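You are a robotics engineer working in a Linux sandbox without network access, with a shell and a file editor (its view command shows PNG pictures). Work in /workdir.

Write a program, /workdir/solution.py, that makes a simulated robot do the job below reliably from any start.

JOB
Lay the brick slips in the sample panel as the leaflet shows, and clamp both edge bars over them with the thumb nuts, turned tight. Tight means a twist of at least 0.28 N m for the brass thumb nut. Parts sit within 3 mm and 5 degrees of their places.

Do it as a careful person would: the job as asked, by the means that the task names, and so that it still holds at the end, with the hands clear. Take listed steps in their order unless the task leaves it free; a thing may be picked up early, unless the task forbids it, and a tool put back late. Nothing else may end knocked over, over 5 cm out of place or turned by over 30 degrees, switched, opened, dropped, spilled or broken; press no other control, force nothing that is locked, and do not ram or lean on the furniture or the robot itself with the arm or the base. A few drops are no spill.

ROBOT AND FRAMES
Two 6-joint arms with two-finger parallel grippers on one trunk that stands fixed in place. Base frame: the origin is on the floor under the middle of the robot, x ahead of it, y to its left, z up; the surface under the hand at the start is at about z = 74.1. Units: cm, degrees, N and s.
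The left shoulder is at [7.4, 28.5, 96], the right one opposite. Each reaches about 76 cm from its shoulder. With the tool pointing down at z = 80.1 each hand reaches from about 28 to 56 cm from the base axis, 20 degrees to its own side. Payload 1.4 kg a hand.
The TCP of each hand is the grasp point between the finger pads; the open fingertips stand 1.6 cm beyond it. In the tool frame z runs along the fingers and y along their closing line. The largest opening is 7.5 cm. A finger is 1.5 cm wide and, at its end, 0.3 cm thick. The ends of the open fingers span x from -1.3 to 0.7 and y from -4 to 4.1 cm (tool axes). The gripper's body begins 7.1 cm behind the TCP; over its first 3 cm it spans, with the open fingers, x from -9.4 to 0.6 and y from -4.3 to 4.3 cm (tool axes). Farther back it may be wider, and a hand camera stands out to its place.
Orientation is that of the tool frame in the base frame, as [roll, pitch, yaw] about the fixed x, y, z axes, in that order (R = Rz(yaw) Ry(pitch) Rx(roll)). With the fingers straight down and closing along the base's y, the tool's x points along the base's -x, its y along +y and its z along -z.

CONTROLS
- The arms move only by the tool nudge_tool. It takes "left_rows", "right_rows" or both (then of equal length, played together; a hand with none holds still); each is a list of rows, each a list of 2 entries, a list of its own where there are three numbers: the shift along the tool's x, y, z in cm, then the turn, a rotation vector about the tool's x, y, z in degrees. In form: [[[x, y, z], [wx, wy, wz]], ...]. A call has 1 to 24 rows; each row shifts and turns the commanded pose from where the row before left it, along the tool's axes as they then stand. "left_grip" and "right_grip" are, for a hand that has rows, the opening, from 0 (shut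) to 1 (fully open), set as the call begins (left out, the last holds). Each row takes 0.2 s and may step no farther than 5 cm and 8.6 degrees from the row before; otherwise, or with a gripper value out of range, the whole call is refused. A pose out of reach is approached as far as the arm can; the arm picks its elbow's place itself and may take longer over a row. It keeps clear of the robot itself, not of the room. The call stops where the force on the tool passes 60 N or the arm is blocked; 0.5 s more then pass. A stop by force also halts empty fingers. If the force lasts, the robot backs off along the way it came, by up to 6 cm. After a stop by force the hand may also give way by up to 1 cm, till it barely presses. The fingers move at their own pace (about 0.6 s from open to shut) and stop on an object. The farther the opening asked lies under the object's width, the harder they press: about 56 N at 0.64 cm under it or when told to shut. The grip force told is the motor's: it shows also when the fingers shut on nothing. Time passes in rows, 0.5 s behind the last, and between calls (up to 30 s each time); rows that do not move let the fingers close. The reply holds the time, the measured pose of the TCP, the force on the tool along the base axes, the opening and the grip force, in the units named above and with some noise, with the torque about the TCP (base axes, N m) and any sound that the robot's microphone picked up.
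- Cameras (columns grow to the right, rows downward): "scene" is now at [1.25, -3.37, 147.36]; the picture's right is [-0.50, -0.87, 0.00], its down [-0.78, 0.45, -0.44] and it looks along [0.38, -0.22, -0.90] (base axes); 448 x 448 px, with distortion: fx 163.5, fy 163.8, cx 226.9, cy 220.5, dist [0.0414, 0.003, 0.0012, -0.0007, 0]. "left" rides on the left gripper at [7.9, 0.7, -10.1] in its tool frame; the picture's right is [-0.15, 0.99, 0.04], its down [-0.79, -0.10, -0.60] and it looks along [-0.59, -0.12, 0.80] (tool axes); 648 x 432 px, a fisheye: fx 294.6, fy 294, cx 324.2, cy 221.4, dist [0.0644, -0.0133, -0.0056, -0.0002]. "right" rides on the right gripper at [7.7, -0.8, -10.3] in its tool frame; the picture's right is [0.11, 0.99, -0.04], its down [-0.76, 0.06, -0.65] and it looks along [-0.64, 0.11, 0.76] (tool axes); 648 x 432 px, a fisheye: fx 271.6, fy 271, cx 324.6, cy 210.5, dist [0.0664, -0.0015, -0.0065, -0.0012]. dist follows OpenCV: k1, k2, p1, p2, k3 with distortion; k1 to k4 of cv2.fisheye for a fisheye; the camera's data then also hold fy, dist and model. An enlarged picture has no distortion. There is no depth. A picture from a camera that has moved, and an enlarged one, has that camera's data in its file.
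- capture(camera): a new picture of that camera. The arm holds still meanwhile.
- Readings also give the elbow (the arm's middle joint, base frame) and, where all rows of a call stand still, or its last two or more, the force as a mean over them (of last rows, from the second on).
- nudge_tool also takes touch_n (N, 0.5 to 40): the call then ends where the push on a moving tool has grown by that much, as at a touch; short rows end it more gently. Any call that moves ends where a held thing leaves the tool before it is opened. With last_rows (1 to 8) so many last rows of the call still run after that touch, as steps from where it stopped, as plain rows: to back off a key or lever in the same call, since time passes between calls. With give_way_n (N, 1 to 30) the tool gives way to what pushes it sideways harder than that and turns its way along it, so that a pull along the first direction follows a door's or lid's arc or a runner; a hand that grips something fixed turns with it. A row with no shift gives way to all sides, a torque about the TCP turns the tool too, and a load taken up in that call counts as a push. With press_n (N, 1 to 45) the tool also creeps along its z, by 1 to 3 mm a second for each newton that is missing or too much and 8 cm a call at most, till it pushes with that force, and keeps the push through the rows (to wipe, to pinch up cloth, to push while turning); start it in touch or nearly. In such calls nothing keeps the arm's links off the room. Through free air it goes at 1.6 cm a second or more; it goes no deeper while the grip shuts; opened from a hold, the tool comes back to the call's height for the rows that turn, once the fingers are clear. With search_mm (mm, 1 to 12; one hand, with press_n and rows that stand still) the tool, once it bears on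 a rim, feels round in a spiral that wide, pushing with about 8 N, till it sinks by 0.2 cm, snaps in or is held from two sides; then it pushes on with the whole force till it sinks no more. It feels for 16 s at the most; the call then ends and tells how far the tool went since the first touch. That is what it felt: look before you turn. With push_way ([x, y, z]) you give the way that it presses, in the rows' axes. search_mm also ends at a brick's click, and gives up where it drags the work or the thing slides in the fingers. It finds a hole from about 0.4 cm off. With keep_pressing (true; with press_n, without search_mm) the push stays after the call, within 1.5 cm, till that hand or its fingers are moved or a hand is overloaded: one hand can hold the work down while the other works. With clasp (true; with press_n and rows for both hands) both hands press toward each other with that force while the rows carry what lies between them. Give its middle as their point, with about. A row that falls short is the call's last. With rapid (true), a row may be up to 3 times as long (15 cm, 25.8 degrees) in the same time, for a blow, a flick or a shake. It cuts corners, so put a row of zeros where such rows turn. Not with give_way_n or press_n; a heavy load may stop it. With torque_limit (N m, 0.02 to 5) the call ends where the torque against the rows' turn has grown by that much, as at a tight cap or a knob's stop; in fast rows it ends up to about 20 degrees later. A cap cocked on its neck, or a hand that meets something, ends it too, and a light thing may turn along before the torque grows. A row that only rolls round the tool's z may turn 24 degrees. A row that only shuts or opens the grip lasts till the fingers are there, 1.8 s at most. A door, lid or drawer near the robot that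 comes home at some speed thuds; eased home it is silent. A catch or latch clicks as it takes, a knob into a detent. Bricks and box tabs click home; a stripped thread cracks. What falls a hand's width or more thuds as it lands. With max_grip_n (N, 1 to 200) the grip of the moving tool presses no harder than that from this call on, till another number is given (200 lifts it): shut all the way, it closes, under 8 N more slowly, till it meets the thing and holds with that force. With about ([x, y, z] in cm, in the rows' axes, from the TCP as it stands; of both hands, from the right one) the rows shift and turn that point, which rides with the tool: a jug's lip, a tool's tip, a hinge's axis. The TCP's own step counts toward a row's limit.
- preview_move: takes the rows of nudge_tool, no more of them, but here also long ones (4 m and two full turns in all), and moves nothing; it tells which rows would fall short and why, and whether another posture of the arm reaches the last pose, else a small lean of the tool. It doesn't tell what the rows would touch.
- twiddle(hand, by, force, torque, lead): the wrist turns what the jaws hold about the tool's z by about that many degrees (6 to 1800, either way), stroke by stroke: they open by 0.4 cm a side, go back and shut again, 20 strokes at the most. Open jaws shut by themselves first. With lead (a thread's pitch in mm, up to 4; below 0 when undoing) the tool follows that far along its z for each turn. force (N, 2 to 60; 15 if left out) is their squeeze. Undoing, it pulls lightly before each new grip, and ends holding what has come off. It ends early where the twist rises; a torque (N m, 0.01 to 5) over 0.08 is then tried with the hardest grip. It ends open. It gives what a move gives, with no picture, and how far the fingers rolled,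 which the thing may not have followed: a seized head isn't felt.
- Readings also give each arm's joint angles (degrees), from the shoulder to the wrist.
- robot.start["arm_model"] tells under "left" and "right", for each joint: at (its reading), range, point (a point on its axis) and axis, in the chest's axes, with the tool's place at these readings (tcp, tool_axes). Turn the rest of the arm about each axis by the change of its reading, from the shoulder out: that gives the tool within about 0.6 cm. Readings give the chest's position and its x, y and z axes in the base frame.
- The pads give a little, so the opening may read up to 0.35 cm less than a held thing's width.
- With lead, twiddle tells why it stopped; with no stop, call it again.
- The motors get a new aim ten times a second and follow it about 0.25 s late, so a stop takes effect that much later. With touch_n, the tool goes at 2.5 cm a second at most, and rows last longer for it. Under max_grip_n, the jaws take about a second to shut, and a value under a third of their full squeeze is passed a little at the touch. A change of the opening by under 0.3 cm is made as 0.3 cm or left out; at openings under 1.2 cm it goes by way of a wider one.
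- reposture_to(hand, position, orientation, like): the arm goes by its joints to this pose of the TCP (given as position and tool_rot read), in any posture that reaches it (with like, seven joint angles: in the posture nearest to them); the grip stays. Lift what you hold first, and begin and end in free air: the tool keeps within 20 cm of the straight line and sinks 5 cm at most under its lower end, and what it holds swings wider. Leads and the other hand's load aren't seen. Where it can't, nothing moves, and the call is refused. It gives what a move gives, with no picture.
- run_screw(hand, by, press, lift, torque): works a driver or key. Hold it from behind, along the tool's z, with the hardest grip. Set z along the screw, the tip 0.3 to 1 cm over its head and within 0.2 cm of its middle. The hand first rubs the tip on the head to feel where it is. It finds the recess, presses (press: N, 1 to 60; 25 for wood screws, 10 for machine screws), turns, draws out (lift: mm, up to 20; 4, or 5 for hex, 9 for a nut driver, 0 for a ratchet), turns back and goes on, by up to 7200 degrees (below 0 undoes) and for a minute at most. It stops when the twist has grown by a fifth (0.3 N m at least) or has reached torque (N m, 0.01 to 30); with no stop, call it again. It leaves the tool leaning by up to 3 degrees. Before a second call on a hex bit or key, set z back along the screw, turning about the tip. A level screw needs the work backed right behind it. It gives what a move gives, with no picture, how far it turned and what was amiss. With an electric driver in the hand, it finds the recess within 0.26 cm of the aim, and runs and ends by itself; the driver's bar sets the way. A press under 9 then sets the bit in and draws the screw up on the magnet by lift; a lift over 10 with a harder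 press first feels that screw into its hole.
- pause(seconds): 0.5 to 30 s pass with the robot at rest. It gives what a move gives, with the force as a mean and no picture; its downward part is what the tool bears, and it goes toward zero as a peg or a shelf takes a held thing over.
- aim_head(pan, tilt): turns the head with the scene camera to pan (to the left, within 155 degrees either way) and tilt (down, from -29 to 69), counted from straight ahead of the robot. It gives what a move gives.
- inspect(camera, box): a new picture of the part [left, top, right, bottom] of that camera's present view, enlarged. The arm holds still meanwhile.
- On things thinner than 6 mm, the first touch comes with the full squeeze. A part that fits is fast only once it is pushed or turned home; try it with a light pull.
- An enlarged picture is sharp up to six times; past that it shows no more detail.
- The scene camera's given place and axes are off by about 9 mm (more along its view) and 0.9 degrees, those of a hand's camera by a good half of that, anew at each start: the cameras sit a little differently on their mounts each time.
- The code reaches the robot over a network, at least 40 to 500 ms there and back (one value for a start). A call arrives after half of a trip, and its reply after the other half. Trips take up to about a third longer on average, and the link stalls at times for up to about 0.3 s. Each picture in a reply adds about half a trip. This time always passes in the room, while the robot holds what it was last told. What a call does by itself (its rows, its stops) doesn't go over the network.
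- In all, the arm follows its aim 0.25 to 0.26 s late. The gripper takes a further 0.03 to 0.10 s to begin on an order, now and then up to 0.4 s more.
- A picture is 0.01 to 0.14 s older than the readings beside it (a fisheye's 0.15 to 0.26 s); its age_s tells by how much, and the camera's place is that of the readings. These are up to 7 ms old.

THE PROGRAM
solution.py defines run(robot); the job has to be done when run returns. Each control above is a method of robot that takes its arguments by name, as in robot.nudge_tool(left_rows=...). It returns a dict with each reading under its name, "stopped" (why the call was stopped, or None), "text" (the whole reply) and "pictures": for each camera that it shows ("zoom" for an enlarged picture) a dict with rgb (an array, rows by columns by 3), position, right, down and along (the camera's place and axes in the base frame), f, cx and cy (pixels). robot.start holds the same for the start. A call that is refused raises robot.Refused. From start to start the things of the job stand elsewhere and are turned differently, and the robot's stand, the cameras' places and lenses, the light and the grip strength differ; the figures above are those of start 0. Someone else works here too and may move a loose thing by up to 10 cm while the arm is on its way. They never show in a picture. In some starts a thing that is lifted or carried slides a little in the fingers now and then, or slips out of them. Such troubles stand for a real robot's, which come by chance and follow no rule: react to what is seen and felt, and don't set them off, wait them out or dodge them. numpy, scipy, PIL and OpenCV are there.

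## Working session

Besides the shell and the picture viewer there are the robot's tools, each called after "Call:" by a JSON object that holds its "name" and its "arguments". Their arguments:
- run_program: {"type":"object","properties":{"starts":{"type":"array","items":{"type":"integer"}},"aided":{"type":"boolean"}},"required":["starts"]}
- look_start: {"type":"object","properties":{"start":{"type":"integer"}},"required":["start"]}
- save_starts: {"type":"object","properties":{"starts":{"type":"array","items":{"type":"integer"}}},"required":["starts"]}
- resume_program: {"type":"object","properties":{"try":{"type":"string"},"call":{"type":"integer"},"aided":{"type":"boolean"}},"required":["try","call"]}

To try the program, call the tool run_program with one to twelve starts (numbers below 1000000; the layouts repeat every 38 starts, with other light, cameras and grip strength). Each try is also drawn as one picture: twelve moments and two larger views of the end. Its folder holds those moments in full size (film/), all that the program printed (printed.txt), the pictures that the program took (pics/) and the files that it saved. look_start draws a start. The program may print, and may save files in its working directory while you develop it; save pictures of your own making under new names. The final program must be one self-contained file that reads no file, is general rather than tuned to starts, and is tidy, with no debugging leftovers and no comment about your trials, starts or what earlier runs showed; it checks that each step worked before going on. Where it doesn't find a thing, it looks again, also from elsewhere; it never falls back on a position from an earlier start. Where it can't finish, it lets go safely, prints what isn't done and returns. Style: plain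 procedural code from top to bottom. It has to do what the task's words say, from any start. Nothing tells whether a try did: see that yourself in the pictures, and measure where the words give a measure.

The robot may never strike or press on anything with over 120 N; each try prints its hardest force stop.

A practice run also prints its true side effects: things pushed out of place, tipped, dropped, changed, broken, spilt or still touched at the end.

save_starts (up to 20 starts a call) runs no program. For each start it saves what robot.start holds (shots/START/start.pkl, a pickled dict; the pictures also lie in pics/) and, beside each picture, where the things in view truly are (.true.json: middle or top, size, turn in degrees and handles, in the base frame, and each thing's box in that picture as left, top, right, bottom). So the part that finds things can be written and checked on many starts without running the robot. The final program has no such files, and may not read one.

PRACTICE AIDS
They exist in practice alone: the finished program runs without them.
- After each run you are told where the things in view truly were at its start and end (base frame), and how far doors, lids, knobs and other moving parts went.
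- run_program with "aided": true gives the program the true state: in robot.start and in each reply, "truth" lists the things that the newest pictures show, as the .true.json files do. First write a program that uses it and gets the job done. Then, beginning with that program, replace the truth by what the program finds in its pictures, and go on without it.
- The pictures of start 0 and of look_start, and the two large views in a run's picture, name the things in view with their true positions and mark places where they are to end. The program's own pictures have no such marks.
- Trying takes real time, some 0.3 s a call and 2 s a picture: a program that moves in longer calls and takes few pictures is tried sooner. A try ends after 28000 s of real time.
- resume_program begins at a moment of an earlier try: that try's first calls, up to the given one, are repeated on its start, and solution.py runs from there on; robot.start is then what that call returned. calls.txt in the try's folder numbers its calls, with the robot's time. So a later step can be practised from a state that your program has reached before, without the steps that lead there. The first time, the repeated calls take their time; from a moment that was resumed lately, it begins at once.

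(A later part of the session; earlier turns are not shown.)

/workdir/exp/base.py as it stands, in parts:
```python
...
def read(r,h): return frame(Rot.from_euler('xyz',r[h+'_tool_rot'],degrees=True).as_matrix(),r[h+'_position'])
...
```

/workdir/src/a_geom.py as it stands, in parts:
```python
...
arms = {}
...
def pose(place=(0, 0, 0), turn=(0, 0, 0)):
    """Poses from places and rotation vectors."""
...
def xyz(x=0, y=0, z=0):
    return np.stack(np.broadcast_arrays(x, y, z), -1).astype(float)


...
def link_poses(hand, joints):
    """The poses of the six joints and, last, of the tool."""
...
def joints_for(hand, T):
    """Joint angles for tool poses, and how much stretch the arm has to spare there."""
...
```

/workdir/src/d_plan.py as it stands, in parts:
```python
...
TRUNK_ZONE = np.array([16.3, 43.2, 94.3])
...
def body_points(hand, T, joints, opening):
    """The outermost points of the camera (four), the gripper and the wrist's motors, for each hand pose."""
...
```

```bash
cd /workdir && cat runs/039_start32/out.txt; cat > /tmp/t.py <<'E'
exec(open('/workdir/tools/srch.py').read())
h='right';arms[h]=dict(mount=pose((8.1,0,-10.5)))
for op,J in ((5.4,(-54,12.3,125.5,58.5,85.7,20.2)),(0,(-54,12.3,125.5,58.5,85.7,20.2)),(0,(-35.8,18.6,124.1,69.2,84.1,-70.9))):
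    T0=link_poses(h,np.array(J))[-1];print(op)
    for z in (89,86,83,80,77):
        row=[]
        for y in (-30,-36,-40,-43,-46,-49):
            xs=np.arange(28,11.9,-.25);T=np.tile(T0,(len(xs),1,1));T[:,:3,3]=xyz(xs,y,z)
            B=body_points(h,T,joints_for(h,T)[0],op)[:,4:];r=(xyz(B[...,0],abs(B[...,1]),B[...,2])-TRUNK_ZONE).max(-1).min(-1)
            row.append(float(xs[np.argmax(r<0)-1]))
        print(z,row)
E
python3 /tmp/t.py
```

```text
[2 t3] 5.4 (-54, 12.3, 125.5, 58.5, 85.7, 20.2) [[-0.25, 0.96, -0.1, 18.73], [0.93, 0.27, 0.27, -42.83], [0.29, -0.03, -0.96, 85.92]]
[3 t3] SOUND every row is in reach 
[5 t3] SOUND every row is in reach 
[6 t3] SOUND every row is in reach 
[7 t3] SOUND every row is in reach 
[9 t3] SOUND every row is in reach 
[10 t3] SOUND every row is in reach 
[11 t3] SOUND every row is in reach 
[13 t3] SOUND every row is in reach 
[15 t3] SOUND every row is in reach 
[16 t3] SOUND every row is in reach 
[17 t3] SOUND every row is in reach 
[18 t3] SOUND every row is in reach 
[19 t3] SOUND every row is in reach 
[20 t3] SOUND every row is in reach 
[21 t3] SOUND every row is in reach 
[22 t3] SOUND every row is in reach 
[23 t3] SOUND every row is in reach 
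[24 t3] SOUND every row is in reach 
[25 t3] SOUND every row is in reach 
[26 t3] SOUND every row is in reach 
[27 t3] SOUND every row is in reach 
[28 t3] SOUND every row is in reach 
[29 t3] SOUND every row is in reach 
[30 t3] SOUND every row is in reach 
[31 t3] SOUND every row is in reach 
[32 t3] SOUND every row is in reach 
[33 t3] SOUND every row is in reach 
[34 t3] SOUND every row is in reach 
[35 t3] SOUND every row is in reach 
[36 t3] SOUND every row is in reach 
[37 t3] SOUND every row is in reach 
[38 t3] SOUND every row is in reach 
[38 t3] 89 [16.5, 13.5, 12.25, 12.25, 12.25, 12.25]
[39 t3] SOUND every row is in reach 
[43 t3] SOUND every row is in reach 
[45 t3] SOUND every row is in reach 
[49 t3] SOUND every row is in reach 
[51 t3] SOUND every row is in reach 
[55 t3] SOUND every row is in reach 
[57 t3] SOUND every row is in reach 
[61 t3] SOUND every row is in reach 
[63 t3] SOUND every row is in reach 
[64 t3] SOUND every row is in reach 
[65 t3] SOUND every row is in reach 
[66 t3] SOUND every row is in reach 
[67 t3] SOUND every row is in reach 
[68 t3] SOUND every row is in reach 
[69 t3] SOUND every row is in reach 
[70 t3] SOUND every row is in reach 
[71 t3] SOUND every row is in reach 
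[72 t3] SOUND every row is in reach 
[73 t3] SOUND every row is in reach 
[74 t3] SOUND every row is in reach 
[74 t3] 86 [19.5, 19.5, 19.5, 19.5, 12.25, 12.25]
[75 t3] SOUND every row is in reach 
[81 t3] SOUND every row is in reach 
[87 t3] SOUND every row is in reach 
[93 t3] SOUND every row is in reach 
[97 t3] SOUND every row is in reach 
[99 t3] SOUND every row is in reach 
[100 t3] SOUND every row is in reach 
[101 t3] SOUND every row is in reach 
[102 t3] SOUND every row is in reach 
[103 t3] SOUND every row is in reach 
[104 t3] SOUND every row is in reach 
[105 t3] SOUND every row is in reach 
[106 t3] SOUND every row is in reach 
[107 t3] SOUND every row is in reach 
[108 t3] SOUND every row is in reach 
[109 t3] SOUND every row is in reach 
[110 t3] SOUND every row is in reach 
[110 t3] 83 [20.0, 20.0, 20.0, 19.5, 12.25, 12.25]
[112 t3] SOUND every row is in reach 
[113 t3] SOUND every row is in reach 
[114 t3] SOUND every row is in reach 
[116 t3] SOUND every row is in reach 
[118 t3] SOUND every row is in reach 
[119 t3] SOUND every row is in reach 
[120 t3] SOUND every row is in reach 
[122 t3] SOUND every row is in reach 
[124 t3] SOUND every row is in reach 
[125 t3] SOUND every row is in reach 
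[126 t3] SOUND every row is in reach 
[128 t3] SOUND every row is in reach 
[129 t3] SOUND every row is in reach 
[133 t3] SOUND every row is in reach 
[135 t3] SOUND every row is in reach 
[136 t3] SOUND every row is in reach 
[137 t3] SOUND every row is in reach 
[138 t3] SOUND every row is in reach 
[139 t3] SOUND every row is in reach 
[140 t3] SOUND every row is in reach 
[141 t3] SOUND every row is in reach 
[142 t3] SOUND every row is in reach 
[143 t3] SOUND every row is in reach 
[144 t3] SOUND every row is in reach 
[145 t3] SOUND every row is in reach 
[146 t3] SOUND every row is in reach 
[146 t3] 80 [20.75, 20.75, 20.75, 19.5, 12.25, 12.25]
[148 t3] SOUND every row is in reach 
[149 t3] SOUND every row is in reach 
[150 t3] SOUND every row is in reach 
[152 t3] SOUND every row is in reach 
[154 t3] SOUND every row is in reach 
[155 t3] SOUND every row is in reach 
[156 t3] SOUND every row is in reach 
[158 t3] SOUND every row is in reach 
[160 t3] SOUND every row is in reach 
[161 t3] SOUND every row is in reach 
[162 t3] SOUND every row is in reach 
[164 t3] SOUND every row is in reach 
[165 t3] SOUND every row is in reach 
[166 t3] SOUND every row is in reach 
[167 t3] SOUND every row is in reach 
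[169 t3] SOUND every row is in reach 
[171 t3] SOUND every row is in reach 
[172 t3] SOUND every row is in reach 
[173 t3] SOUND every row is in reach 
[174 t3] SOUND every row is in reach 
[175 t3] SOUND every row is in reach 
[176 t3] SOUND every row is in reach 
[177 t3] SOUND every row is in reach 
[178 t3] SOUND every row is in reach 
[179 t3] SOUND every row is in reach 
[180 t3] SOUND every row is in reach 
[181 t3] SOUND every row is in reach 
[182 t3] SOUND every row is in reach 
[182 t3] 77 [20.75, 20.75, 20.75, 13.5, 12.25, 12.25]
[184 t32] 0 (-54, 12.3, 125.5, 58.5, 85.7, 20.2) [[-0.25, 0.96, -0.1, 18.73], [0.93, 0.27, 0.27, -42.83], [0.29, -0.03, -0.96, 85.92]]
[185 t32] SOUND every row is in reach 
[186 t32] SOUND every row is in reach 
[188 t32] SOUND every row is in reach 
[191 t32] SOUND every row is in reach 
[192 t32] SOUND every row is in reach 
[193 t32] SOUND every row is in reach 
[195 t32] SOUND every row is in reach 
[197 t32] SOUND every row is in reach 
[198 t32] SOUND every row is in reach 
[199 t32] SOUND every row is in reach 
[200 t32] SOUND every row is in reach 
[201 t32] SOUND every row is in reach 
[202 t32] SOUND every row is in reach 
[203 t32] SOUND every row is in reach 
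[204 t32] SOUND every row is in reach 
[205 t32] SOUND every row is in reach 
[206 t32] SOUND every row is in reach 
[207 t32] SOUND every row is in reach 
[208 t32] SOUND every row is in reach 
[209 t32] SOUND every row is in reach 
[210 t32] SOUND every row is in reach 
[211 t32] SOUND every row is in reach 
[212 t32] SOUND every row is in reach 
[213 t32] SOUND every row is in reach 
[214 t32] SOUND every row is in reach 
[215 t32] SOUND every row is in reach 
[216 t32] SOUND every row is in reach 
[217 t32] SOUND every row is in reach 
[218 t32] SOUND every row is in reach 
[219 t32] SOUND every row is in reach 
[220 t32] SOUND every row is in reach 
[220 t32] 89 [15.0, 13.5, 12.25, 12.25, 12.25, 12.25]
[221 t32] SOUND every row is in reach 
[223 t32] SOUND every row is in reach 
[224 t32] SOUND every row is in reach 
[226 t32] SOUND every row is in reach 
[227 t32] SOUND every row is in reach 
[229 t32] SOUND every row is in reach 
[230 t32] SOUND every row is in reach 
[232 t32] SOUND every row is in reach 
[233 t32] SOUND every row is in reach 
[235 t32] SOUND every row is in reach 
[236 t32] SOUND every row is in reach 
[238 t32] SOUND every row is in reach 
[239 t32] SOUND every row is in reach 
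[241 t32] SOUND every row is in reach 
[242 t32] SOUND every row is in reach 
[245 t32] SOUND every row is in reach 
[246 t32] SOUND every row is in reach 
[247 t32] SOUND every row is in reach 
[248 t32] SOUND every row is in reach 
[249 t32] SOUND every row is in reach 
[250 t32] SOUND every row is in reach 
[251 t32] SOUND every row is in reach 
[252 t32] SOUND every row is in reach 
[253 t32] SOUND every row is in reach 
[254 t32] SOUND every row is in reach 
[255 t32] SOUND every row is in reach 
[256 t32] SOUND every row is in reach 
[256 t32] 86 [16.75, 16.75, 16.75, 17.0, 12.25, 12.25]
[257 t32] SOUND every row is in reach 
[259 t32] SOUND every row is in reach 
[261 t32] SOUND every row is in reach 
[263 t32] SOUND every row is in reach 
[265 t32] SOUND every row is in reach 
[267 t32] SOUND every row is in reach 
[269 t32] SOUND every row is in reach 
[271 t32] SOUND every row is in reach 
[273 t32] SOUND every row is in reach 
[274 t32] SOUND every row is in reach 
[275 t32] SOUND every row is in reach 
[277 t32] SOUND every row is in reach 
[279 t32] SOUND every row is in reach 
[280 t32] SOUND every row is in reach 
[281 t32] SOUND every row is in reach 
[282 t32] SOUND every row is in reach 
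[283 t32] SOUND every row is in reach 
[284 t32] SOUND every row is in reach 
[285 t32] SOUND every row is in reach 
[286 t32] SOUND every row is in reach 
[287 t32] SOUND every row is in reach 
[288 t32] SOUND every row is in reach 
[289 t32] SOUND every row is in reach 
[290 t32] SOUND every row is in reach 
[291 t32] SOUND every row is in reach 
[292 t32] SOUND every row is in reach 
[292 t32] 83 [17.5, 17.5, 17.25, 17.25, 12.25, 12.25]
[293 t32] SOUND every row is in reach 
[295 t32] SOUND every row is in reach 
[299 t32] SOUND every row is in reach 
[301 t32] SOUND every row is in reach 
[305 t32] SOUND every row is in reach 
[307 t32] SOUND every row is in reach 
[311 t32] SOUND every row is in reach 
[313 t32] SOUND every row is in reach 
[314 t32] SOUND every row is in reach 
[317 t32] SOUND every row is in reach 
[318 t32] SOUND every row is in reach 
[319 t32] SOUND every row is in reach 
[320 t32] SOUND every row is in reach 
[321 t32] SOUND every row is in reach 
[322 t32] SOUND every row is in reach 
[323 t32] SOUND every row is in reach 
[324 t32] SOUND every row is in reach 
[325 t32] SOUND every row is in reach 
[326 t32] SOUND every row is in reach 
[327 t32] SOUND every row is in reach 
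[328 t32] SOUND every row is in reach 
[328 t32] 80 [18.0, 18.0, 18.0, 17.0, 12.25, 12.25]
[329 t32] SOUND every row is in reach 
[333 t32] SOUND every row is in reach 
[335 t32] SOUND every row is in reach 
[339 t32] SOUND every row is in reach 
[341 t32] SOUND every row is in reach 
[345 t32] SOUND every row is in reach 
[347 t32] SOUND every row is in reach 
[348 t32] SOUND every row is in reach 
[352 t32] SOUND every row is in reach 
[353 t32] SOUND every row is in reach 
[354 t32] SOUND every row is in reach 
[355 t32] SOUND every row is in reach 
[356 t32] SOUND every row is in reach 
[357 t32] SOUND every row is in reach 
[358 t32] SOUND every row is in reach 
[359 t32] SOUND every row is in reach 
[360 t32] SOUND every row is in reach 
[361 t32] SOUND every row is in reach 
[362 t32] SOUND every row is in reach 
[363 t32] SOUND every row is in reach 
[364 t32] SOUND every row is in reach 
[364 t32] 77 [19.5, 19.5, 19.5, 15.75, 12.25, 12.25]
[366 t62] 0 (-35.8, 18.6, 124.1, 69.2, 84.1, -70.9) [[-0.82, -0.45, -0.37, 17.51], [-0.57, 0.72, 0.39, -41.29], [0.09, 0.53, -0.84, 85.24]]
[367 t62] SOUND every row is in reach 
[368 t62] SOUND every row is in reach 
[369 t62] SOUND every row is in reach 
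[370 t62] SOUND every row is in reach 
[371 t62] SOUND every row is in reach 
[372 t62] SOUND every row is in reach 
[373 t62] SOUND every row is in reach 
[374 t62] SOUND every row is in reach 
[375 t62] SOUND every row is in reach 
[376 t62] SOUND every row is in reach 
[377 t62] SOUND every row is in reach 
[378 t62] SOUND every row is in reach 
[379 t62] SOUND every row is in reach 
[380 t62] SOUND every row is in reach 
[381 t62] SOUND every row is in reach 
[382 t62] SOUND every row is in reach 
[383 t62] SOUND every row is in reach 
[384 t62] SOUND every row is in reach 
[385 t62] SOUND every row is in reach 
[386 t62] SOUND every row is in reach 
[387 t62] SOUND every row is in reach 
[388 t62] SOUND every row is in reach 
[389 t62] SOUND every row is in reach 
[390 t62] SOUND every row is in reach 
[391 t62] SOUND every row is in reach 
[392 t62] SOUND every row is in reach 
[393 t62] SOUND every row is in reach 
[394 t62] SOUND every row is in reach 
[395 t62] SOUND every row is in reach 
[396 t62] SOUND every row is in reach 
[402 t62] 89 [12.25, 12.25, 12.25, 12.25, 12.25, 28]
[403 t62] SOUND every row is in reach 
[405 t62] SOUND every row is in reach 
[407 t62] SOUND every row is in reach 
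[408 t62] SOUND every row is in reach 
[409 t62] SOUND every row is in reach 
[411 t62] SOUND every row is in reach 
[413 t62] SOUND every row is in reach 
[415 t62] SOUND every row is in reach 
[417 t62] SOUND every row is in reach 
[419 t62] SOUND every row is in reach 
[421 t62] SOUND every row is in reach 
[423 t62] SOUND every row is in reach 
[425 t62] SOUND every row is in reach 
[427 t62] SOUND every row is in reach 
[428 t62] SOUND every row is in reach 
[429 t62] SOUND every row is in reach 
[430 t62] SOUND every row is in reach 
[431 t62] SOUND every row is in reach 
[432 t62] SOUND every row is in reach 
[433 t62] SOUND every row is in reach 
[434 t62] SOUND every row is in reach 
[435 t62] SOUND every row is in reach 
[436 t62] SOUND every row is in reach 
[437 t62] SOUND every row is in reach 
[438 t62] SOUND every row is in reach 
[438 t62] 86 [17.25, 17.5, 17.5, 17.5, 12.25, 12.25]
[439 t62] SOUND every row is in reach 
[441 t62] SOUND every row is in reach 
[443 t62] SOUND every row is in reach 
[444 t62] SOUND every row is in reach 
[445 t62] SOUND every row is in reach 
[447 t62] SOUND every row is in reach 
[449 t62] SOUND every row is in reach 
[451 t62] SOUND every row is in reach 
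[453 t62] SOUND every row is in reach 
[455 t62] SOUND every row is in reach 
[457 t62] SOUND every row is in reach 
[459 t62] SOUND every row is in reach 
[461 t62] SOUND every row is in reach 
[463 t62] SOUND every row is in reach 
[464 t62] SOUND every row is in reach 
[465 t62] SOUND every row is in reach 
[466 t62] SOUND every row is in reach 
[467 t62] SOUND every row is in reach 
[468 t62] SOUND every row is in reach 
[469 t62] SOUND every row is in reach 
[470 t62] SOUND every row is in reach 
[471 t62] SOUND every row is in reach 
[472 t62] SOUND every row is in reach 
[473 t62] SOUND every row is in reach 
[474 t62] SOUND every row is in reach 
[474 t62] 83 [17.25, 17.5, 17.5, 17.5, 12.25, 12.25]
[475 t62] SOUND every row is in reach 
[477 t62] SOUND every row is in reach 
[478 t62] SOUND every row is in reach 
[481 t62] SOUND every row is in reach 
[483 t62] SOUND every row is in reach 
[485 t62] SOUND every row is in reach 
[486 t62] SOUND every row is in reach 
[487 t62] SOUND every row is in reach 
[489 t62] SOUND every row is in reach 
[491 t62] SOUND every row is in reach 
[492 t62] SOUND every row is in reach 
[493 t62] SOUND every row is in reach 
[495 t62] SOUND every row is in reach 
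[497 t62] SOUND every row is in reach 
[498 t62] SOUND every row is in reach 
[499 t62] SOUND every row is in reach 
[500 t62] SOUND every row is in reach 
[501 t62] SOUND every row is in reach 
[502 t62] SOUND every row is in reach 
[503 t62] SOUND every row is in reach 
[504 t62] SOUND every row is in reach 
[505 t62] SOUND every row is in reach 
[506 t62] SOUND every row is in reach 
[507 t62] SOUND every row is in reach 
[508 t62] SOUND every row is in reach 
[509 t62] SOUND every row is in reach 
[510 t62] SOUND every row is in reach 
[510 t62] 80 [17.0, 17.25, 17.25, 17.25, 12.25, 12.25]
[511 t62] SOUND every row is in reach 
[514 t62] SOUND every row is in reach 
[515 t62] SOUND every row is in reach 
[517 t62] SOUND every row is in reach 
[519 t62] SOUND every row is in reach 
[520 t62] SOUND every row is in reach 
[521 t62] SOUND every row is in reach 
[522 t62] SOUND every row is in reach 
[523 t62] SOUND every row is in reach 
[525 t62] SOUND every row is in reach 
[526 t62] SOUND every row is in reach 
[527 t62] SOUND every row is in reach 
[528 t62] SOUND every row is in reach 
[529 t62] SOUND every row is in reach 
[530 t62] SOUND every row is in reach 
[534 t62] SOUND every row is in reach 
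[535 t62] SOUND every row is in reach 
[536 t62] SOUND every row is in reach 
[537 t62] SOUND every row is in reach 
[538 t62] SOUND every row is in reach 
[539 t62] SOUND every row is in reach 
[540 t62] SOUND every row is in reach 
[541 t62] SOUND every row is in reach 
[542 t62] SOUND every row is in reach 
[543 t62] SOUND every row is in reach 
[544 t62] SOUND every row is in reach 
[545 t62] SOUND every row is in reach 
[546 t62] SOUND every row is in reach 
[546 t62] 77 [18.5, 16.25, 16.25, 15.75, 12.25, 12.25]
5.4
89 [21.0, 21.0, 21.0, 16.5, 12.0, 12.0]
86 [21.0, 21.0, 21.0, 16.5, 12.0, 12.0]
83 [21.0, 21.0, 21.0, 16.5, 12.0, 12.0]
80 [21.0, 21.0, 21.0, 16.5, 12.0, 12.0]
77 [21.0, 21.0, 21.0, 16.5, 12.0, 12.0]
0
89 [18.5, 18.5, 18.5, 16.5, 12.0, 12.0]
86 [20.0, 20.0, 20.0, 16.5, 12.0, 12.0]
83 [20.0, 20.0, 20.0, 16.5, 12.0, 12.0]
80 [20.0, 20.0, 20.0, 16.5, 12.0, 12.0]
77 [20.0, 20.0, 20.0, 16.5, 12.0, 12.0]
0
89 [16.25, 16.25, 16.25, 12.25, 12.0, 12.0]
86 [16.25, 16.25, 16.25, 12.25, 12.0, 12.0]
83 [16.25, 16.25, 16.25, 16.25, 12.0, 12.0]
80 [16.25, 16.25, 16.25, 16.25, 12.0, 12.0]
77 [16.25, 16.25, 16.25, 16.25, 12.0, 12.0]
```

```bash
cd /workdir && wc -l src/* dev/* && cat tools/mk.sh && cat src/a_geom.py src/d_plan.py
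```

```text
  209 src/a_geom.py
  260 src/b_vision.py
  224 src/c_survey.py
  278 src/d_plan.py
  172 src/e_arm.py
  339 src/f_skills.py
  220 src/g_main.py
  101 dev/hooks.py
 1803 total
#!/bin/bash
# mk.sh exp [state.pkl]
cd /workdir; cat src/[a-g]_*.py dev/hooks.py $1 > solution.py
if [ -n "$2" ]; then python3 -c "
import zlib,base64,sys
print('\nimport zlib,base64\nSTATE=zlib.decompress(base64.b64decode(%r))'%base64.b64encode(zlib.compress(open('$2','rb').read())))" >> solution.py; fi
cd /tmp; python3 -c "exec(open('/workdir/solution.py').read())"
"""Lays the brick slips in the sample panel and clamps the edge bars with the thumb nuts.

The head camera finds the panel and the parts. Each arm is then calibrated on the panel with its
own camera, which also guides every grip and every placing and checks the result.
Units are cm and degrees; a pose is a 4 x 4 matrix. A part's own frame lies in the middle of its
underside, with x along its length.
"""
from contextlib import suppress

import cv2
import numpy as np
from scipy.optimize import least_squares
from scipy.spatial.transform import Rotation

# The kit at scale 1. Its true scale is measured.
SIZE = {"yellow slip": (19.4, 5.7, 1.5), "red slip": (19.4, 5.7, 1.5), "half slip": (9.2, 5.7, 1.5),
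        "edge bar": (20.0, 3.8, 1.0), "thumb nut": (2.6, 2.6, 1.5),
        "panel": (45.2, 20.8, 1.86), "rail": (2.32, 20.8, 2.6)}
RAIL_X, STUD_X, POCKET_RIM, POCKET_PLAY = 21.46, 21.2, 1.6, 0.14
# The leaflet's steps in their order: part, place on the panel, turn.
SEATS = ([("yellow slip", (x, 0, 1.1), 0) for x in (-10.2, 10.2)]
         + [("red slip", (0, y, 1.1), 0) for y in (-6.7, 6.7)]
         + [("half slip", (x, y, 1.1), 0) for x in (-15.3, 15.3) for y in (-6.7, 6.7)]
         + [("edge bar", (x, 0, 2.6), 90) for x in (-STUD_X, STUD_X)]
         + [("thumb nut", (x, 0, 3.6), 0) for x in (-STUD_X, STUD_X)])
KINDS = list(dict.fromkeys(kind for kind, _, _ in SEATS))

# The robot.
ROUGH_TABLE_HEIGHT = 74.1  # only a first guess: the head camera measures it
SIDE = {"left": 1, "right": -1}
JOINT_RANGE = np.array([[-148, 173], [-88, 118], [2, 175], [-88, 88], [2, 178], [-118, 118]])
WRIST_TO_TCP = np.array([4.4, 0, 16.63])
FINGERTIP = np.array([0, 0, 1.6])
FULL_OPENING = 7.5
BASE_PLAY = 0.14
PAD_GIVE = 0.04
JOINT_DRAG = np.array([0.18, 0.52, 0.1, 0.23, 0.21, 0.33])
JOINT_GIVE = np.degrees(1 / np.array([80, 80, 80, 10, 10, 10]))  # degrees for each N m
DOWN = np.diag([-1.0, 1.0, -1.0, 1.0])

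# What is known of the room and of each arm; run() fills both.
world = {}
arms = {}


class Trouble(Exception):
    """A step did not work."""


# ---------------------------------------------------------------- geometry

def pose(place=(0, 0, 0), turn=(0, 0, 0)):
    """Poses from places and rotation vectors."""
    place, turn = np.broadcast_arrays(np.asarray(place, float), np.asarray(turn, float))
    T = np.zeros(place.shape[:-1] + (4, 4))
    T[..., :3, :3] = Rotation.from_rotvec(np.radians(turn.reshape(-1, 3))).as_matrix().reshape(place.shape + (3,))
    T[..., :3, 3] = place
    T[..., 3, 3] = 1
    return T


def xyz(x=0, y=0, z=0):
    return np.stack(np.broadcast_arrays(x, y, z), -1).astype(float)


def inv(T):
    return np.linalg.inv(T)


def length(v):
    return np.linalg.norm(v, axis=-1)


def apply(T, points):
    """Points carried by one pose, or by each of many."""
    return np.asarray(points, float) @ np.swapaxes(T[..., :3, :3], -1, -2) + (T[..., None, :3, 3] if T.ndim > 2 else T[:3, 3])


def turn_of(T):
    return Rotation.from_matrix(T[..., :3, :3].reshape(-1, 3, 3)).as_rotvec(degrees=True).reshape(T.shape[:-2] + (3,))


def slant(T):
    return np.degrees(np.arccos(np.minimum(np.abs(T[..., 2, 2]), 1)))


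def gap(A, B):
    """The shift and the turn that lead from A to B, along the outer axes."""
    return np.concatenate([B[..., :3, 3] - A[..., :3, 3], turn_of(B @ inv(A))], -1)


def is_within(miss, across, height, turn):
    return length(miss[:2]) < across and abs(miss[2]) < height and length(miss[3:]) < turn


def stepped(T, step):
    """T after a shift and a turn as gap() gives them."""
    return pose(T[..., :3, 3] + step[..., :3], step[..., 3:]) @ pose(-T[..., :3, 3]) @ T


def raised(T, by):
    return pose(xyz(z=by)) @ T


def size_of(kind):
    return np.array(SIZE[kind]) * world["scale"]


def corners(kind, margin=0.0):
    """The corners of a part's box: four below, then four on top."""
    x, y, z = size_of(kind) * [0.5, 0.5, 1] + [margin, margin, 0]
    return np.array([(a * x, b * y, c * z) for c in (0, 1) for a, b in ((-1, -1), (1, -1), (1, 1), (-1, 1))])


def seat_pose(seat):
    """A seat in the panel's frame."""
    _, place, turn = SEATS[seat]
    return pose(np.array(place) * world["scale"], (0, 0, turn))


def open_seats(kind):
    return [seat for seat in range(len(SEATS)) if SEATS[seat][0] == kind and seat not in world["seated"]]


def loose_parts(kind):
    return [part for part in world["parts"] if part["kind"] == kind]


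def is_missing(kind):
    return len(loose_parts(kind)) < len(open_seats(kind))


def forget(part):
    world["parts"] = [other for other in world["parts"] if other is not part]


def table_height():
    return world["table height"]


# ---------------------------------------------------------------- the arm's kinematics

def shoulder(hand):
    return np.array([6.0, 30.0 * SIDE[hand], 96.0])


def link_poses(hand, joints):
    """The poses of the six joints and, last, of the tool."""
    side = SIDE[hand]
    links = ((shoulder(hand), (0, 0, -side)), ((2, 0, 0), (0, 1, 0)), ((0, 0, 26.4), (0, 1, 0)),
             ((-6, 0, 24.5), (0, 1, 0)), ((0, 0, 7.4), (-side, 0, 0)), ((0, 0, 0), (0, 0, -side)))
    angles = joints - [0, 0, 0, 0, 90, 0]
    chain = [np.eye(4)]
    for i, (offset, axis) in enumerate(links):
        chain.append(chain[-1] @ pose(offset, angles[..., i, None] * axis))
    return chain[1:] + [chain[-1] @ pose(WRIST_TO_TCP)]


def joints_for(hand, T):
    """Joint angles for tool poses, and how much stretch the arm has to spare there."""
    side, R = SIDE[hand], T[..., :3, :3]
    wrist = T[..., :3, 3] - R @ WRIST_TO_TCP - shoulder(hand)
    swing = np.arctan2(wrist[..., 1], wrist[..., 0])
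    cos, sin = np.cos(swing), np.sin(swing)
    across = R[..., 1, :] * cos[..., None] - R[..., 0, :] * sin[..., None]
    pitch = np.arctan2(R[..., 0, 2] * cos + R[..., 1, 2] * sin, R[..., 2, 2]) % (2 * np.pi)
    out, up = length(wrist[..., :2]) - 2 - 7.4 * np.sin(pitch), wrist[..., 2] - 7.4 * np.cos(pitch)
    span, upper, fore = np.hypot(out, up), 26.4, np.hypot(24.5, 6)
    bend = np.arccos(np.clip((span ** 2 - upper ** 2 - fore ** 2) / (2 * upper * fore), -1, 1))
    lean = np.arctan2(out, up) - np.arctan2(fore * np.sin(bend), upper + fore * np.cos(bend))
    elbow = bend + np.arctan2(6, 24.5)
    angles = [-side * swing, lean, elbow, pitch - lean - elbow,
              np.pi / 2 + side * np.arcsin(np.clip(across[..., 2], -1, 1)),
              -side * np.arctan2(across[..., 0], across[..., 1])]
    return np.degrees(np.stack(angles, -1)), upper + fore - span


# An arm's errors: six joint zeros, the sag of three joints, the place and tilt of its foot, and
# the place and tilt of its hand. This is how large each may be.
ERROR_SPREAD = np.array([2, 1.3, 1.3, 2.5, 2.5, 2.5, 0.6, 0.6, 1, 2, 2, 2, 0.6, 0.8, 0.4, 0.3, 0.4, 0.6, 0.6])


def joint_errors(errors, joints):
    upper, fore, wrist = np.moveaxis(np.radians(np.cumsum(joints[..., 1:4], -1)), -1, 0)
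    levers = np.stack([26.4 * np.sin(upper), 24.5 * np.sin(fore) - 6 * np.cos(fore), 12 * np.sin(wrist)], -1)
    total = errors[:6] + np.zeros_like(joints)
    total[..., 1:4] += errors[6:9] * np.cumsum(levers[..., ::-1], -1)[..., ::-1] / 30
    return total


def end_errors(hand, errors):
    foot = pose(shoulder(hand) + errors[9:12], xyz(*errors[12:14])) @ pose(-shoulder(hand))
    return foot, pose(errors[14:17], xyz(*errors[17:19]))


def true_pose(hand, errors, joints):
    """Where the fingers are when the joints read so."""
    foot, tool = end_errors(hand, errors)
    return foot @ link_poses(hand, joints + joint_errors(errors, joints))[-1] @ tool


def readings_for(hand, T):
    """What the joints have to read for the fingers to be at T, and the stretch to spare."""
    errors = arms[hand]["errors"]
    foot, tool = end_errors(hand, errors)
    joints, spare = joints_for(hand, inv(foot) @ T @ inv(tool))
    return joints - joint_errors(errors, joints - joint_errors(errors, joints)), spare


# ---------------------------------------------------------------- free space

# Maps of the table have x along their rows and y along their columns.
MAP_CORNER, MAP_CELL, MAP_SHAPE = np.array([-10.0, -100.0]), 0.4, (280, 440)
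# The robot's trunk, and the front, side and top of the zone that its controller keeps the arms out of.
TRUNK = np.array([(x, y, z) for x in (-10, 13.5) for y in (-40.5, 40.5) for z in (70, 92)])
TRUNK_ZONE = np.array([16.3, 43.2, 94.3])
TRAVEL_HEIGHT = 8.5


def map_points():
    return MAP_CORNER + MAP_CELL * np.moveaxis(np.indices(MAP_SHAPE), 0, -1)


def map_value(grid, points):
    cell = np.clip(np.round((points[..., :2] - MAP_CORNER) / MAP_CELL).astype(int), 0, np.array(MAP_SHAPE) - 1)
    return grid[cell[..., 0], cell[..., 1]]


def map_patch(points):
    """The cells under a convex body."""
    cells = np.int32(np.round((points[:, :2] - MAP_CORNER) / MAP_CELL))[:, ::-1]
    return cv2.fillConvexPoly(np.zeros(MAP_SHAPE, np.uint8), cv2.convexHull(np.ascontiguousarray(cells)), 1) > 0


def disc(radius):
    return cv2.getStructuringElement(cv2.MORPH_ELLIPSE, (2 * round(radius) + 1,) * 2)


def heights_of(bodies):
    return np.max([map_patch(body) * (body[:, 2].max() - table_height()) for body in bodies], 0)


def panel_heights():
    return heights_of([apply(world["panel"] @ T, corners(kind)) for kind, T in panel_solids() + [("panel", np.eye(4))]])


def map_obstacles(without=None):
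    """Maps the height of everything over the table, as it is and with a margin round it."""
    loose = [apply(part["pose"], corners(part["kind"])) for part in world["parts"] if part is not without]
    heights = np.maximum(heights_of(loose + [TRUNK]), np.maximum(world["clutter"], panel_heights() if "panel" in world else 0))
    world["heights"], world["heights with margin"] = heights, cv2.dilate(heights, disc(1.6 / MAP_CELL))
    world["room"] = (cv2.distanceTransform(np.uint8(heights == 0), cv2.DIST_L2, 5) - 0.5) * MAP_CELL


def room_round(kind, T):
    """How far a part at each of these poses would be from the nearest other thing."""
    x, y, _ = corners(kind)[2]
    footprint = xyz(*np.meshgrid(np.linspace(-x, x, int(2 + 1.3 * x)), np.linspace(-y, y, int(2 + y)))).reshape(-1, 3)
    return map_value(world["room"], apply(T, footprint)).min(-1)


def finger_points(opening):
    outline = [(0.6, 0.3, 1.6), (-0.8, 0.3, 1.5), (-2.0, 0.2, -0.3), (0.7, 0.5, 0), (-3.9, 0.3, -3.4), (0.7, 2.0, -4.7)]
    return np.array([(x, way * (y + opening / 2), z) for way in (-1, 1) for x, y, z in outline])


def body_points(hand, T, joints, opening):
    """The outermost points of the camera (four), the gripper and the wrist's motors, for each hand pose."""
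    gripper = [(x, way * y, z) for x in (-9.4, -4.4, 0.6) for way in (-1, 1) for y, z in ((opening / 2 + 2.55, -5), (4.3, -7.3))]
    gripper += [(1.5, 0, -4), (1.2, 0, -8), (2.5, 0, -19)]
    camera = [arms[hand]["mount"][:3, 3] + (x, y, z) for x, z in ((0.9, 0.7), (2.4, -1.2)) for y in (-1.2, 1.2)]
    motors = [(-11, y, z) for y, z in ((0, 3), (0, -3), (3, 0), (-3, 0))] + [(x, y, z) for x, z in ((-5, 0), (-4, -8), (4, -8), (4, 2)) for y in (-4, 4)]
    wrist = pose(apply(T, [-WRIST_TO_TCP])[:, 0], xyz(z=-SIDE[hand] * joints[:, 0])) @ pose(turn=xyz(y=joints[:, 1:4].sum(1)))
    return np.concatenate([apply(T, camera + gripper), apply(wrist, motors)], 1)


def strain(hand, T, opening=FULL_OPENING, sink=0.5):
    """How awkward each hand pose is: infinite where it is out of reach or would touch something.
    The arm may have to be commanded lower by sink."""
    joints, spare = readings_for(hand, T)
    leeway = np.minimum(joints - JOINT_RANGE[:, 0], JOINT_RANGE[:, 1] - joints).min(-1)
    fine = (spare > 0.25) & (leeway > 2)
    cost = np.full(spare.shape, np.inf)
    T, joints, spare, leeway = T[fine], joints[fine], spare[fine], leeway[fine]
    fingers, body = apply(T, finger_points(opening)), body_points(hand, T, joints, opening)
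    finger_room = (fingers[..., 2] - map_value(world["heights"], fingers)).min(-1) - table_height()
    body_room = (body[..., 2] - map_value(world["heights with margin"], body)).min(-1) - table_height()
    near, trunk_room = T[:, 0, 3] < 36, np.full(len(T), 9.0)
    as_read = body_points(hand, link_poses(hand, joints[near])[-1], joints[near], opening)[:, 4:]
    as_read = xyz(as_read[..., 0], np.abs(as_read[..., 1]), as_read[..., 2] - sink)
    trunk_room[near] = (as_read - TRUNK_ZONE).max(-1).min(-1)
    awkward = (4 * np.exp(-spare) + 3 * np.exp(-leeway / 6) + np.maximum(spare - 30, 0) / 4
               + 6 * np.exp(-np.abs(body_room) / 1.2) + 7 * np.exp(-np.abs(trunk_room)))
    for barred in arms[hand]["barred"]:
        unlike = (((T - barred) / [0.35, 0.35, 0.35, 6]) ** 2).sum((1, 2))
        awkward = np.maximum(awkward, 15 * np.exp(-unlike))
    cost[fine] = np.where((finger_room > -0.25) & (body_room > 0.8) & (trunk_room > 0.3), awkward, np.inf)
    return cost


def tip_pose(place, yaw=0, tilt=0, roll=0):
    """The hand with its fingertips at a place, pointing ahead along yaw by tilt from straight down."""
    return pose(place, xyz(z=yaw)) @ pose(turn=-xyz(y=tilt)) @ pose(turn=xyz(z=roll)) @ DOWN @ pose(-FINGERTIP)


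def to_polar(hand, T):
    """A hand pose as seen from the shoulder: bearing, radius, height and turn from straight down."""
    tip = apply(T, FINGERTIP) - shoulder(hand)
    bearing = np.degrees(np.arctan2(tip[1], tip[0]))
    return np.r_[bearing, length(tip[:2]), tip[2], turn_of(pose(turn=(0, 0, -bearing)) @ T @ DOWN)]


def from_polar(hand, polar):
    swing = pose(shoulder(hand), xyz(z=polar[..., 0]))
    return swing @ pose(xyz(polar[..., 1], 0, polar[..., 2]), polar[..., 3:]) @ DOWN @ pose(-FINGERTIP)


def lifted(T):
    """A hand pose raised to the height for travel."""
    tip_height = (T @ np.r_[FINGERTIP, 1])[..., 2] - table_height()
    return raised(T, np.maximum(TRAVEL_HEIGHT - tip_height, 0))


def sweep(hand, stops):
    """Closely spaced hand poses through stops given in polar form."""
    legs = []
    for start, end in zip(stops, stops[1:]):
        count = int(1 + length((end - start) / [3.5, 3, 2, 7, 7, 7]))
        legs.append(start + (end - start) * np.arange(1, count + 1)[:, None] / count)
    return from_polar(hand, np.vstack(legs))


def route(hand, start, goal, opening):
    """A free way from one hand pose to another: up, round the shoulder, and down."""
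    first, last = to_polar(hand, lifted(start)), to_polar(hand, lifted(goal))
    detours = [[]]
    for rise in (0, 6):
        for radius in (48, 40, 32, 25):
            for upright in (1, 0):
                detours.append([np.r_[end[0], radius, max(first[2], last[2]) + rise, end[3:] * upright] for end in (first, last)])
    costs = []
    for detour in detours:
        strains = strain(hand, sweep(hand, [first] + detour + [last]), opening)
        tight_start = np.isfinite(strains).argmax()
        costs.append(100 * tight_start + (strains[tight_start:] + 1).sum())
    if min(costs) > 1000:
        raise Trouble("there is no free way for the arm")
    return sweep(hand, [to_polar(hand, start), first] + detours[np.argmin(costs)] + [last, to_polar(hand, goal)])


# ---------------------------------------------------------------- choosing grips

# How far the fingertips go below a part's top, and where along it they may hold it. A long slip
# is held toward the end nearer the hand's camera, so that this end stays in view.
GRIP_DEPTH = {"yellow slip": 0.9, "red slip": 0.9, "half slip": 0.8, "edge bar": 0.75, "thumb nut": 1.15}
GRIP_PLACES = {"yellow slip": (3.2, 4.5), "red slip": (3.2, 4.5), "half slip": (0.5, -1.5, 2.5),
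               "edge bar": (0.5, -1.5, 2.5), "thumb nut": (0,)}


def variety(count):
    """Chance costs, which make a step go another way after it has failed."""
    return world["chance"].uniform(0, min(world["failures"], 3), count)


def grips_for(kind):
    """Hand poses in a part's frame, and how poor a grip each is."""
    turns, tilts = (0, 180), (-20, -10, 0, 10, 18, 25, 31, 36)
    if kind == "thumb nut":
        turns, tilts = np.arange(0, 360, 15), tilts + (40, 44, 47, 50)
    turn, tilt, place = (a.ravel() for a in np.meshgrid(turns, tilts, GRIP_PLACES[kind]))
    tip = xyz(-place, 0, SIZE[kind][2] - GRIP_DEPTH[kind]) * world["scale"] + xyz(z=0.5 * np.abs(np.sin(np.radians(tilt))))
    return pose(turn=xyz(z=turn)) @ tip_pose(tip, 0, tilt), (tilt / 20) ** 2 + 0.5 * np.abs(place - GRIP_PLACES[kind][0])


def same_looks(kind):
    """The turns that leave a part as it was."""
    return pose(turn=xyz(z=np.arange(0, 360, 15 if kind == "thumb nut" else 180)))


def opening_for(kind):
    return min(size_of(kind)[1] + 1.5, FULL_OPENING)


def grip_strain(hand, T, opening, sink=0.5):
    """The strain of going down to hand poses from the height for travel."""
    cost = strain(hand, T, opening, sink)
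    cost[cost < np.inf] += 0.5 * strain(hand, lifted(T[cost < np.inf]), opening)
    return cost


def seat_strain(hand, kind, seats, grips):
    """For each grip: the least strain of seating the part with it, and the seat and pose for that."""
    choices = [(seat, seat_pose(seat) @ turn) for seat in seats for turn in same_looks(kind)]
    hands = raised(world["panel"] @ np.array([T for _, T in choices])[:, None] @ grips, 1.0)
    costs = grip_strain(hand, hands, size_of(kind)[1])
    if kind == "thumb nut":
        for swing in (-25, 25):
            costs += strain(hand, hands @ pose(turn=(0, 0, swing)), size_of(kind)[1])
        costs[:, slant(grips) > 1] = np.inf
    # Each arm takes the seats on its own side first.
    costs += np.array([[-0.15 * SIDE[hand] * (world["panel"][:3, :3] @ T[:3, 3])[1]] for _, T in choices])
    return costs.min(0), [choices[i] for i in costs.argmin(0)]


def free_spots(kind):
    """Poses on the bare table where a part can be put down for a new grip."""
    turns = (0,) if kind == "thumb nut" else np.arange(0, 360, 30)
    x, y, turn = (a.ravel() for a in np.meshgrid(np.arange(20, 62, 3), np.arange(-66, 45, 3), turns))
    spots = pose(xyz(x, y, table_height()), xyz(z=turn))
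    return spots[(room_round(kind, spots) > 1.8) & map_value(world["table"], apply(spots, corners(kind))).all(1)]


def plan_move(part, away_from=None):
    """The best next move for a part, straight to a seat or to a spot from which it can be seated:
    (cost, hand, grip, seat or None, pose there). With away_from, it only makes room for that part."""
    kind = part["kind"]
    map_obstacles(part)
    grips, poor = grips_for(kind)
    take, put, plans = {}, {}, []
    for hand in SIDE:
        take[hand] = poor + grip_strain(hand, part["pose"] @ grips, opening_for(kind)) + variety(len(grips)) + variety(1)
        put[hand], where = seat_strain(hand, kind, open_seats(kind), grips)
        best = np.argmin(take[hand] + put[hand] + poor)
        plans.append(((take[hand] + put[hand] + poor)[best], hand, grips[best], *where[best]))
    spots = free_spots(kind)
    if away_from:
        plans, spots = [(np.inf, None, None, None, None)], spots[length(spots[:, :3, 3] - away_from["pose"][:3, 3]) > 30]
    if min(plan[0] for plan in plans) > 6 and len(spots) and np.isfinite(list(take.values())).any():
        there = {hand: grip_strain(hand, spots[:, None] @ grips, opening_for(kind)) for hand in SIDE}
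        onward = np.min([(there[hand] + 2 * poor + put[hand]).min(1) for hand in SIDE], 0)
        by_second_spot = [(there[hand] + poor + (there[hand] + onward[:, None]).min(0)).min(1) + 6 for hand in SIDE]
        onward = np.min([onward] + by_second_spot, 0) + 0.03 * length(spots[:, :3, 3] - part["pose"][:3, 3])
        for hand in SIDE:
            total = take[hand] + there[hand] + onward[:, None] + 6
            spot, best = np.unravel_index(total.argmin(), total.shape)
            plans.append((total[spot, best], hand, grips[best], None, spots[spot]))
    return min(plans, key=lambda plan: plan[0])


def plan_slide(part):
    """The first stroke of sliding a part, under the shut fingers, to where it can be gripped:
    (cost, hand, the hand's pose in the part's frame, shift)."""
    kind, start = part["kind"], part["pose"]
    map_obstacles(part)

    def strokes(step, lengths):
        angle, far = np.meshgrid(np.radians(np.arange(0, 360, step)), lengths)
        return xyz(far * np.cos(angle), far * np.sin(angle)).reshape(-1, 3)

    def tightness(before, shifts):
        way = pose(before[:, None] + shifts[:, None] * np.linspace(0.1, 1, 10)[:, None]) @ start
        room = room_round(kind, way)
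        free = (room.min(1) > min(0.5, room_round(kind, start) - 0.1)) & (room[:, -1] > 0.5)
        on_table = way[:, -1, 0, 3] > min(start[0, 3] - 0.1, 22)
        return np.where(free & on_table, length(shifts) * (0.15 + 0.5 * np.exp(-room).mean(1)), np.inf)

    first, second = strokes(6, (1.5, 3, 5, 8, 11, 15, 19, 23, 28)), strokes(45, (0, 3, 6, 10))[7:]
    cost = tightness(0 * first, first)
    first, cost = np.repeat(first[cost < np.inf], len(second), 0), np.repeat(cost[cost < np.inf], len(second))
    second = np.resize(second, first.shape)
    cost = cost + tightness(first, second) + 0.7 * second.any(1) + variety(len(cost))
    first, second, cost = first[cost < np.inf], second[cost < np.inf], cost[cost < np.inf]
    ends, index = np.unique(np.round((first + second) / [1, 2, 1]) * [1, 2, 1], axis=0, return_inverse=True)
    grips, poor = grips_for(kind)
    there = (pose(ends) @ start)[:, None] @ grips[poor < 2]
    cost += np.min([(grip_strain(hand, there, opening_for(kind) + 1) + poor[poor < 2]).min(1) for hand in SIDE], 0)[index]

    plans = [(np.inf, None, None, None)]
    tilt, roll = (a.ravel() for a in np.meshgrid((-30, -15, 0, 15, 30, 42, 50, 58, 64), np.arange(-105, 106, 15)))
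    for _ in range(30):
        if not np.isfinite(cost).any():
            break
        best = cost.argmin()
        shift = first[best] * min(1, 12 / length(first[best]))
        # The fingertips press a little ahead of the middle, so that the part trails straight.
        ahead = np.clip(apply(inv(start), start[:3, 3] + 9 * shift), -0.11 * size_of(kind), 0.11 * size_of(kind))
        spot = apply(start, (ahead[0] * abs(start[:3, 0] @ shift) / length(shift), 0, size_of(kind)[2]))
        for hand in SIDE:
            bearing = to_polar(hand, tip_pose(spot))[0]
            presses = np.vstack([tip_pose(spot, yaw, tilt, roll) for yaw in (bearing, 0)])
            total = sum(grip_strain(hand, pose(share * shift) @ presses, 0, 3) for share in (0, 0.5, 1)) / 3
            total += np.tile((tilt / 40) ** 2 + (roll / 120) ** 2, 2) + variety(len(total))
            plans.append((total.min() + cost[best], hand, inv(start) @ presses[total.argmin()], shift))
        cost[length(first - first[best]) < 0.1 * length(first[best])] = np.inf
    return min(plans, key=lambda plan: plan[0])
```

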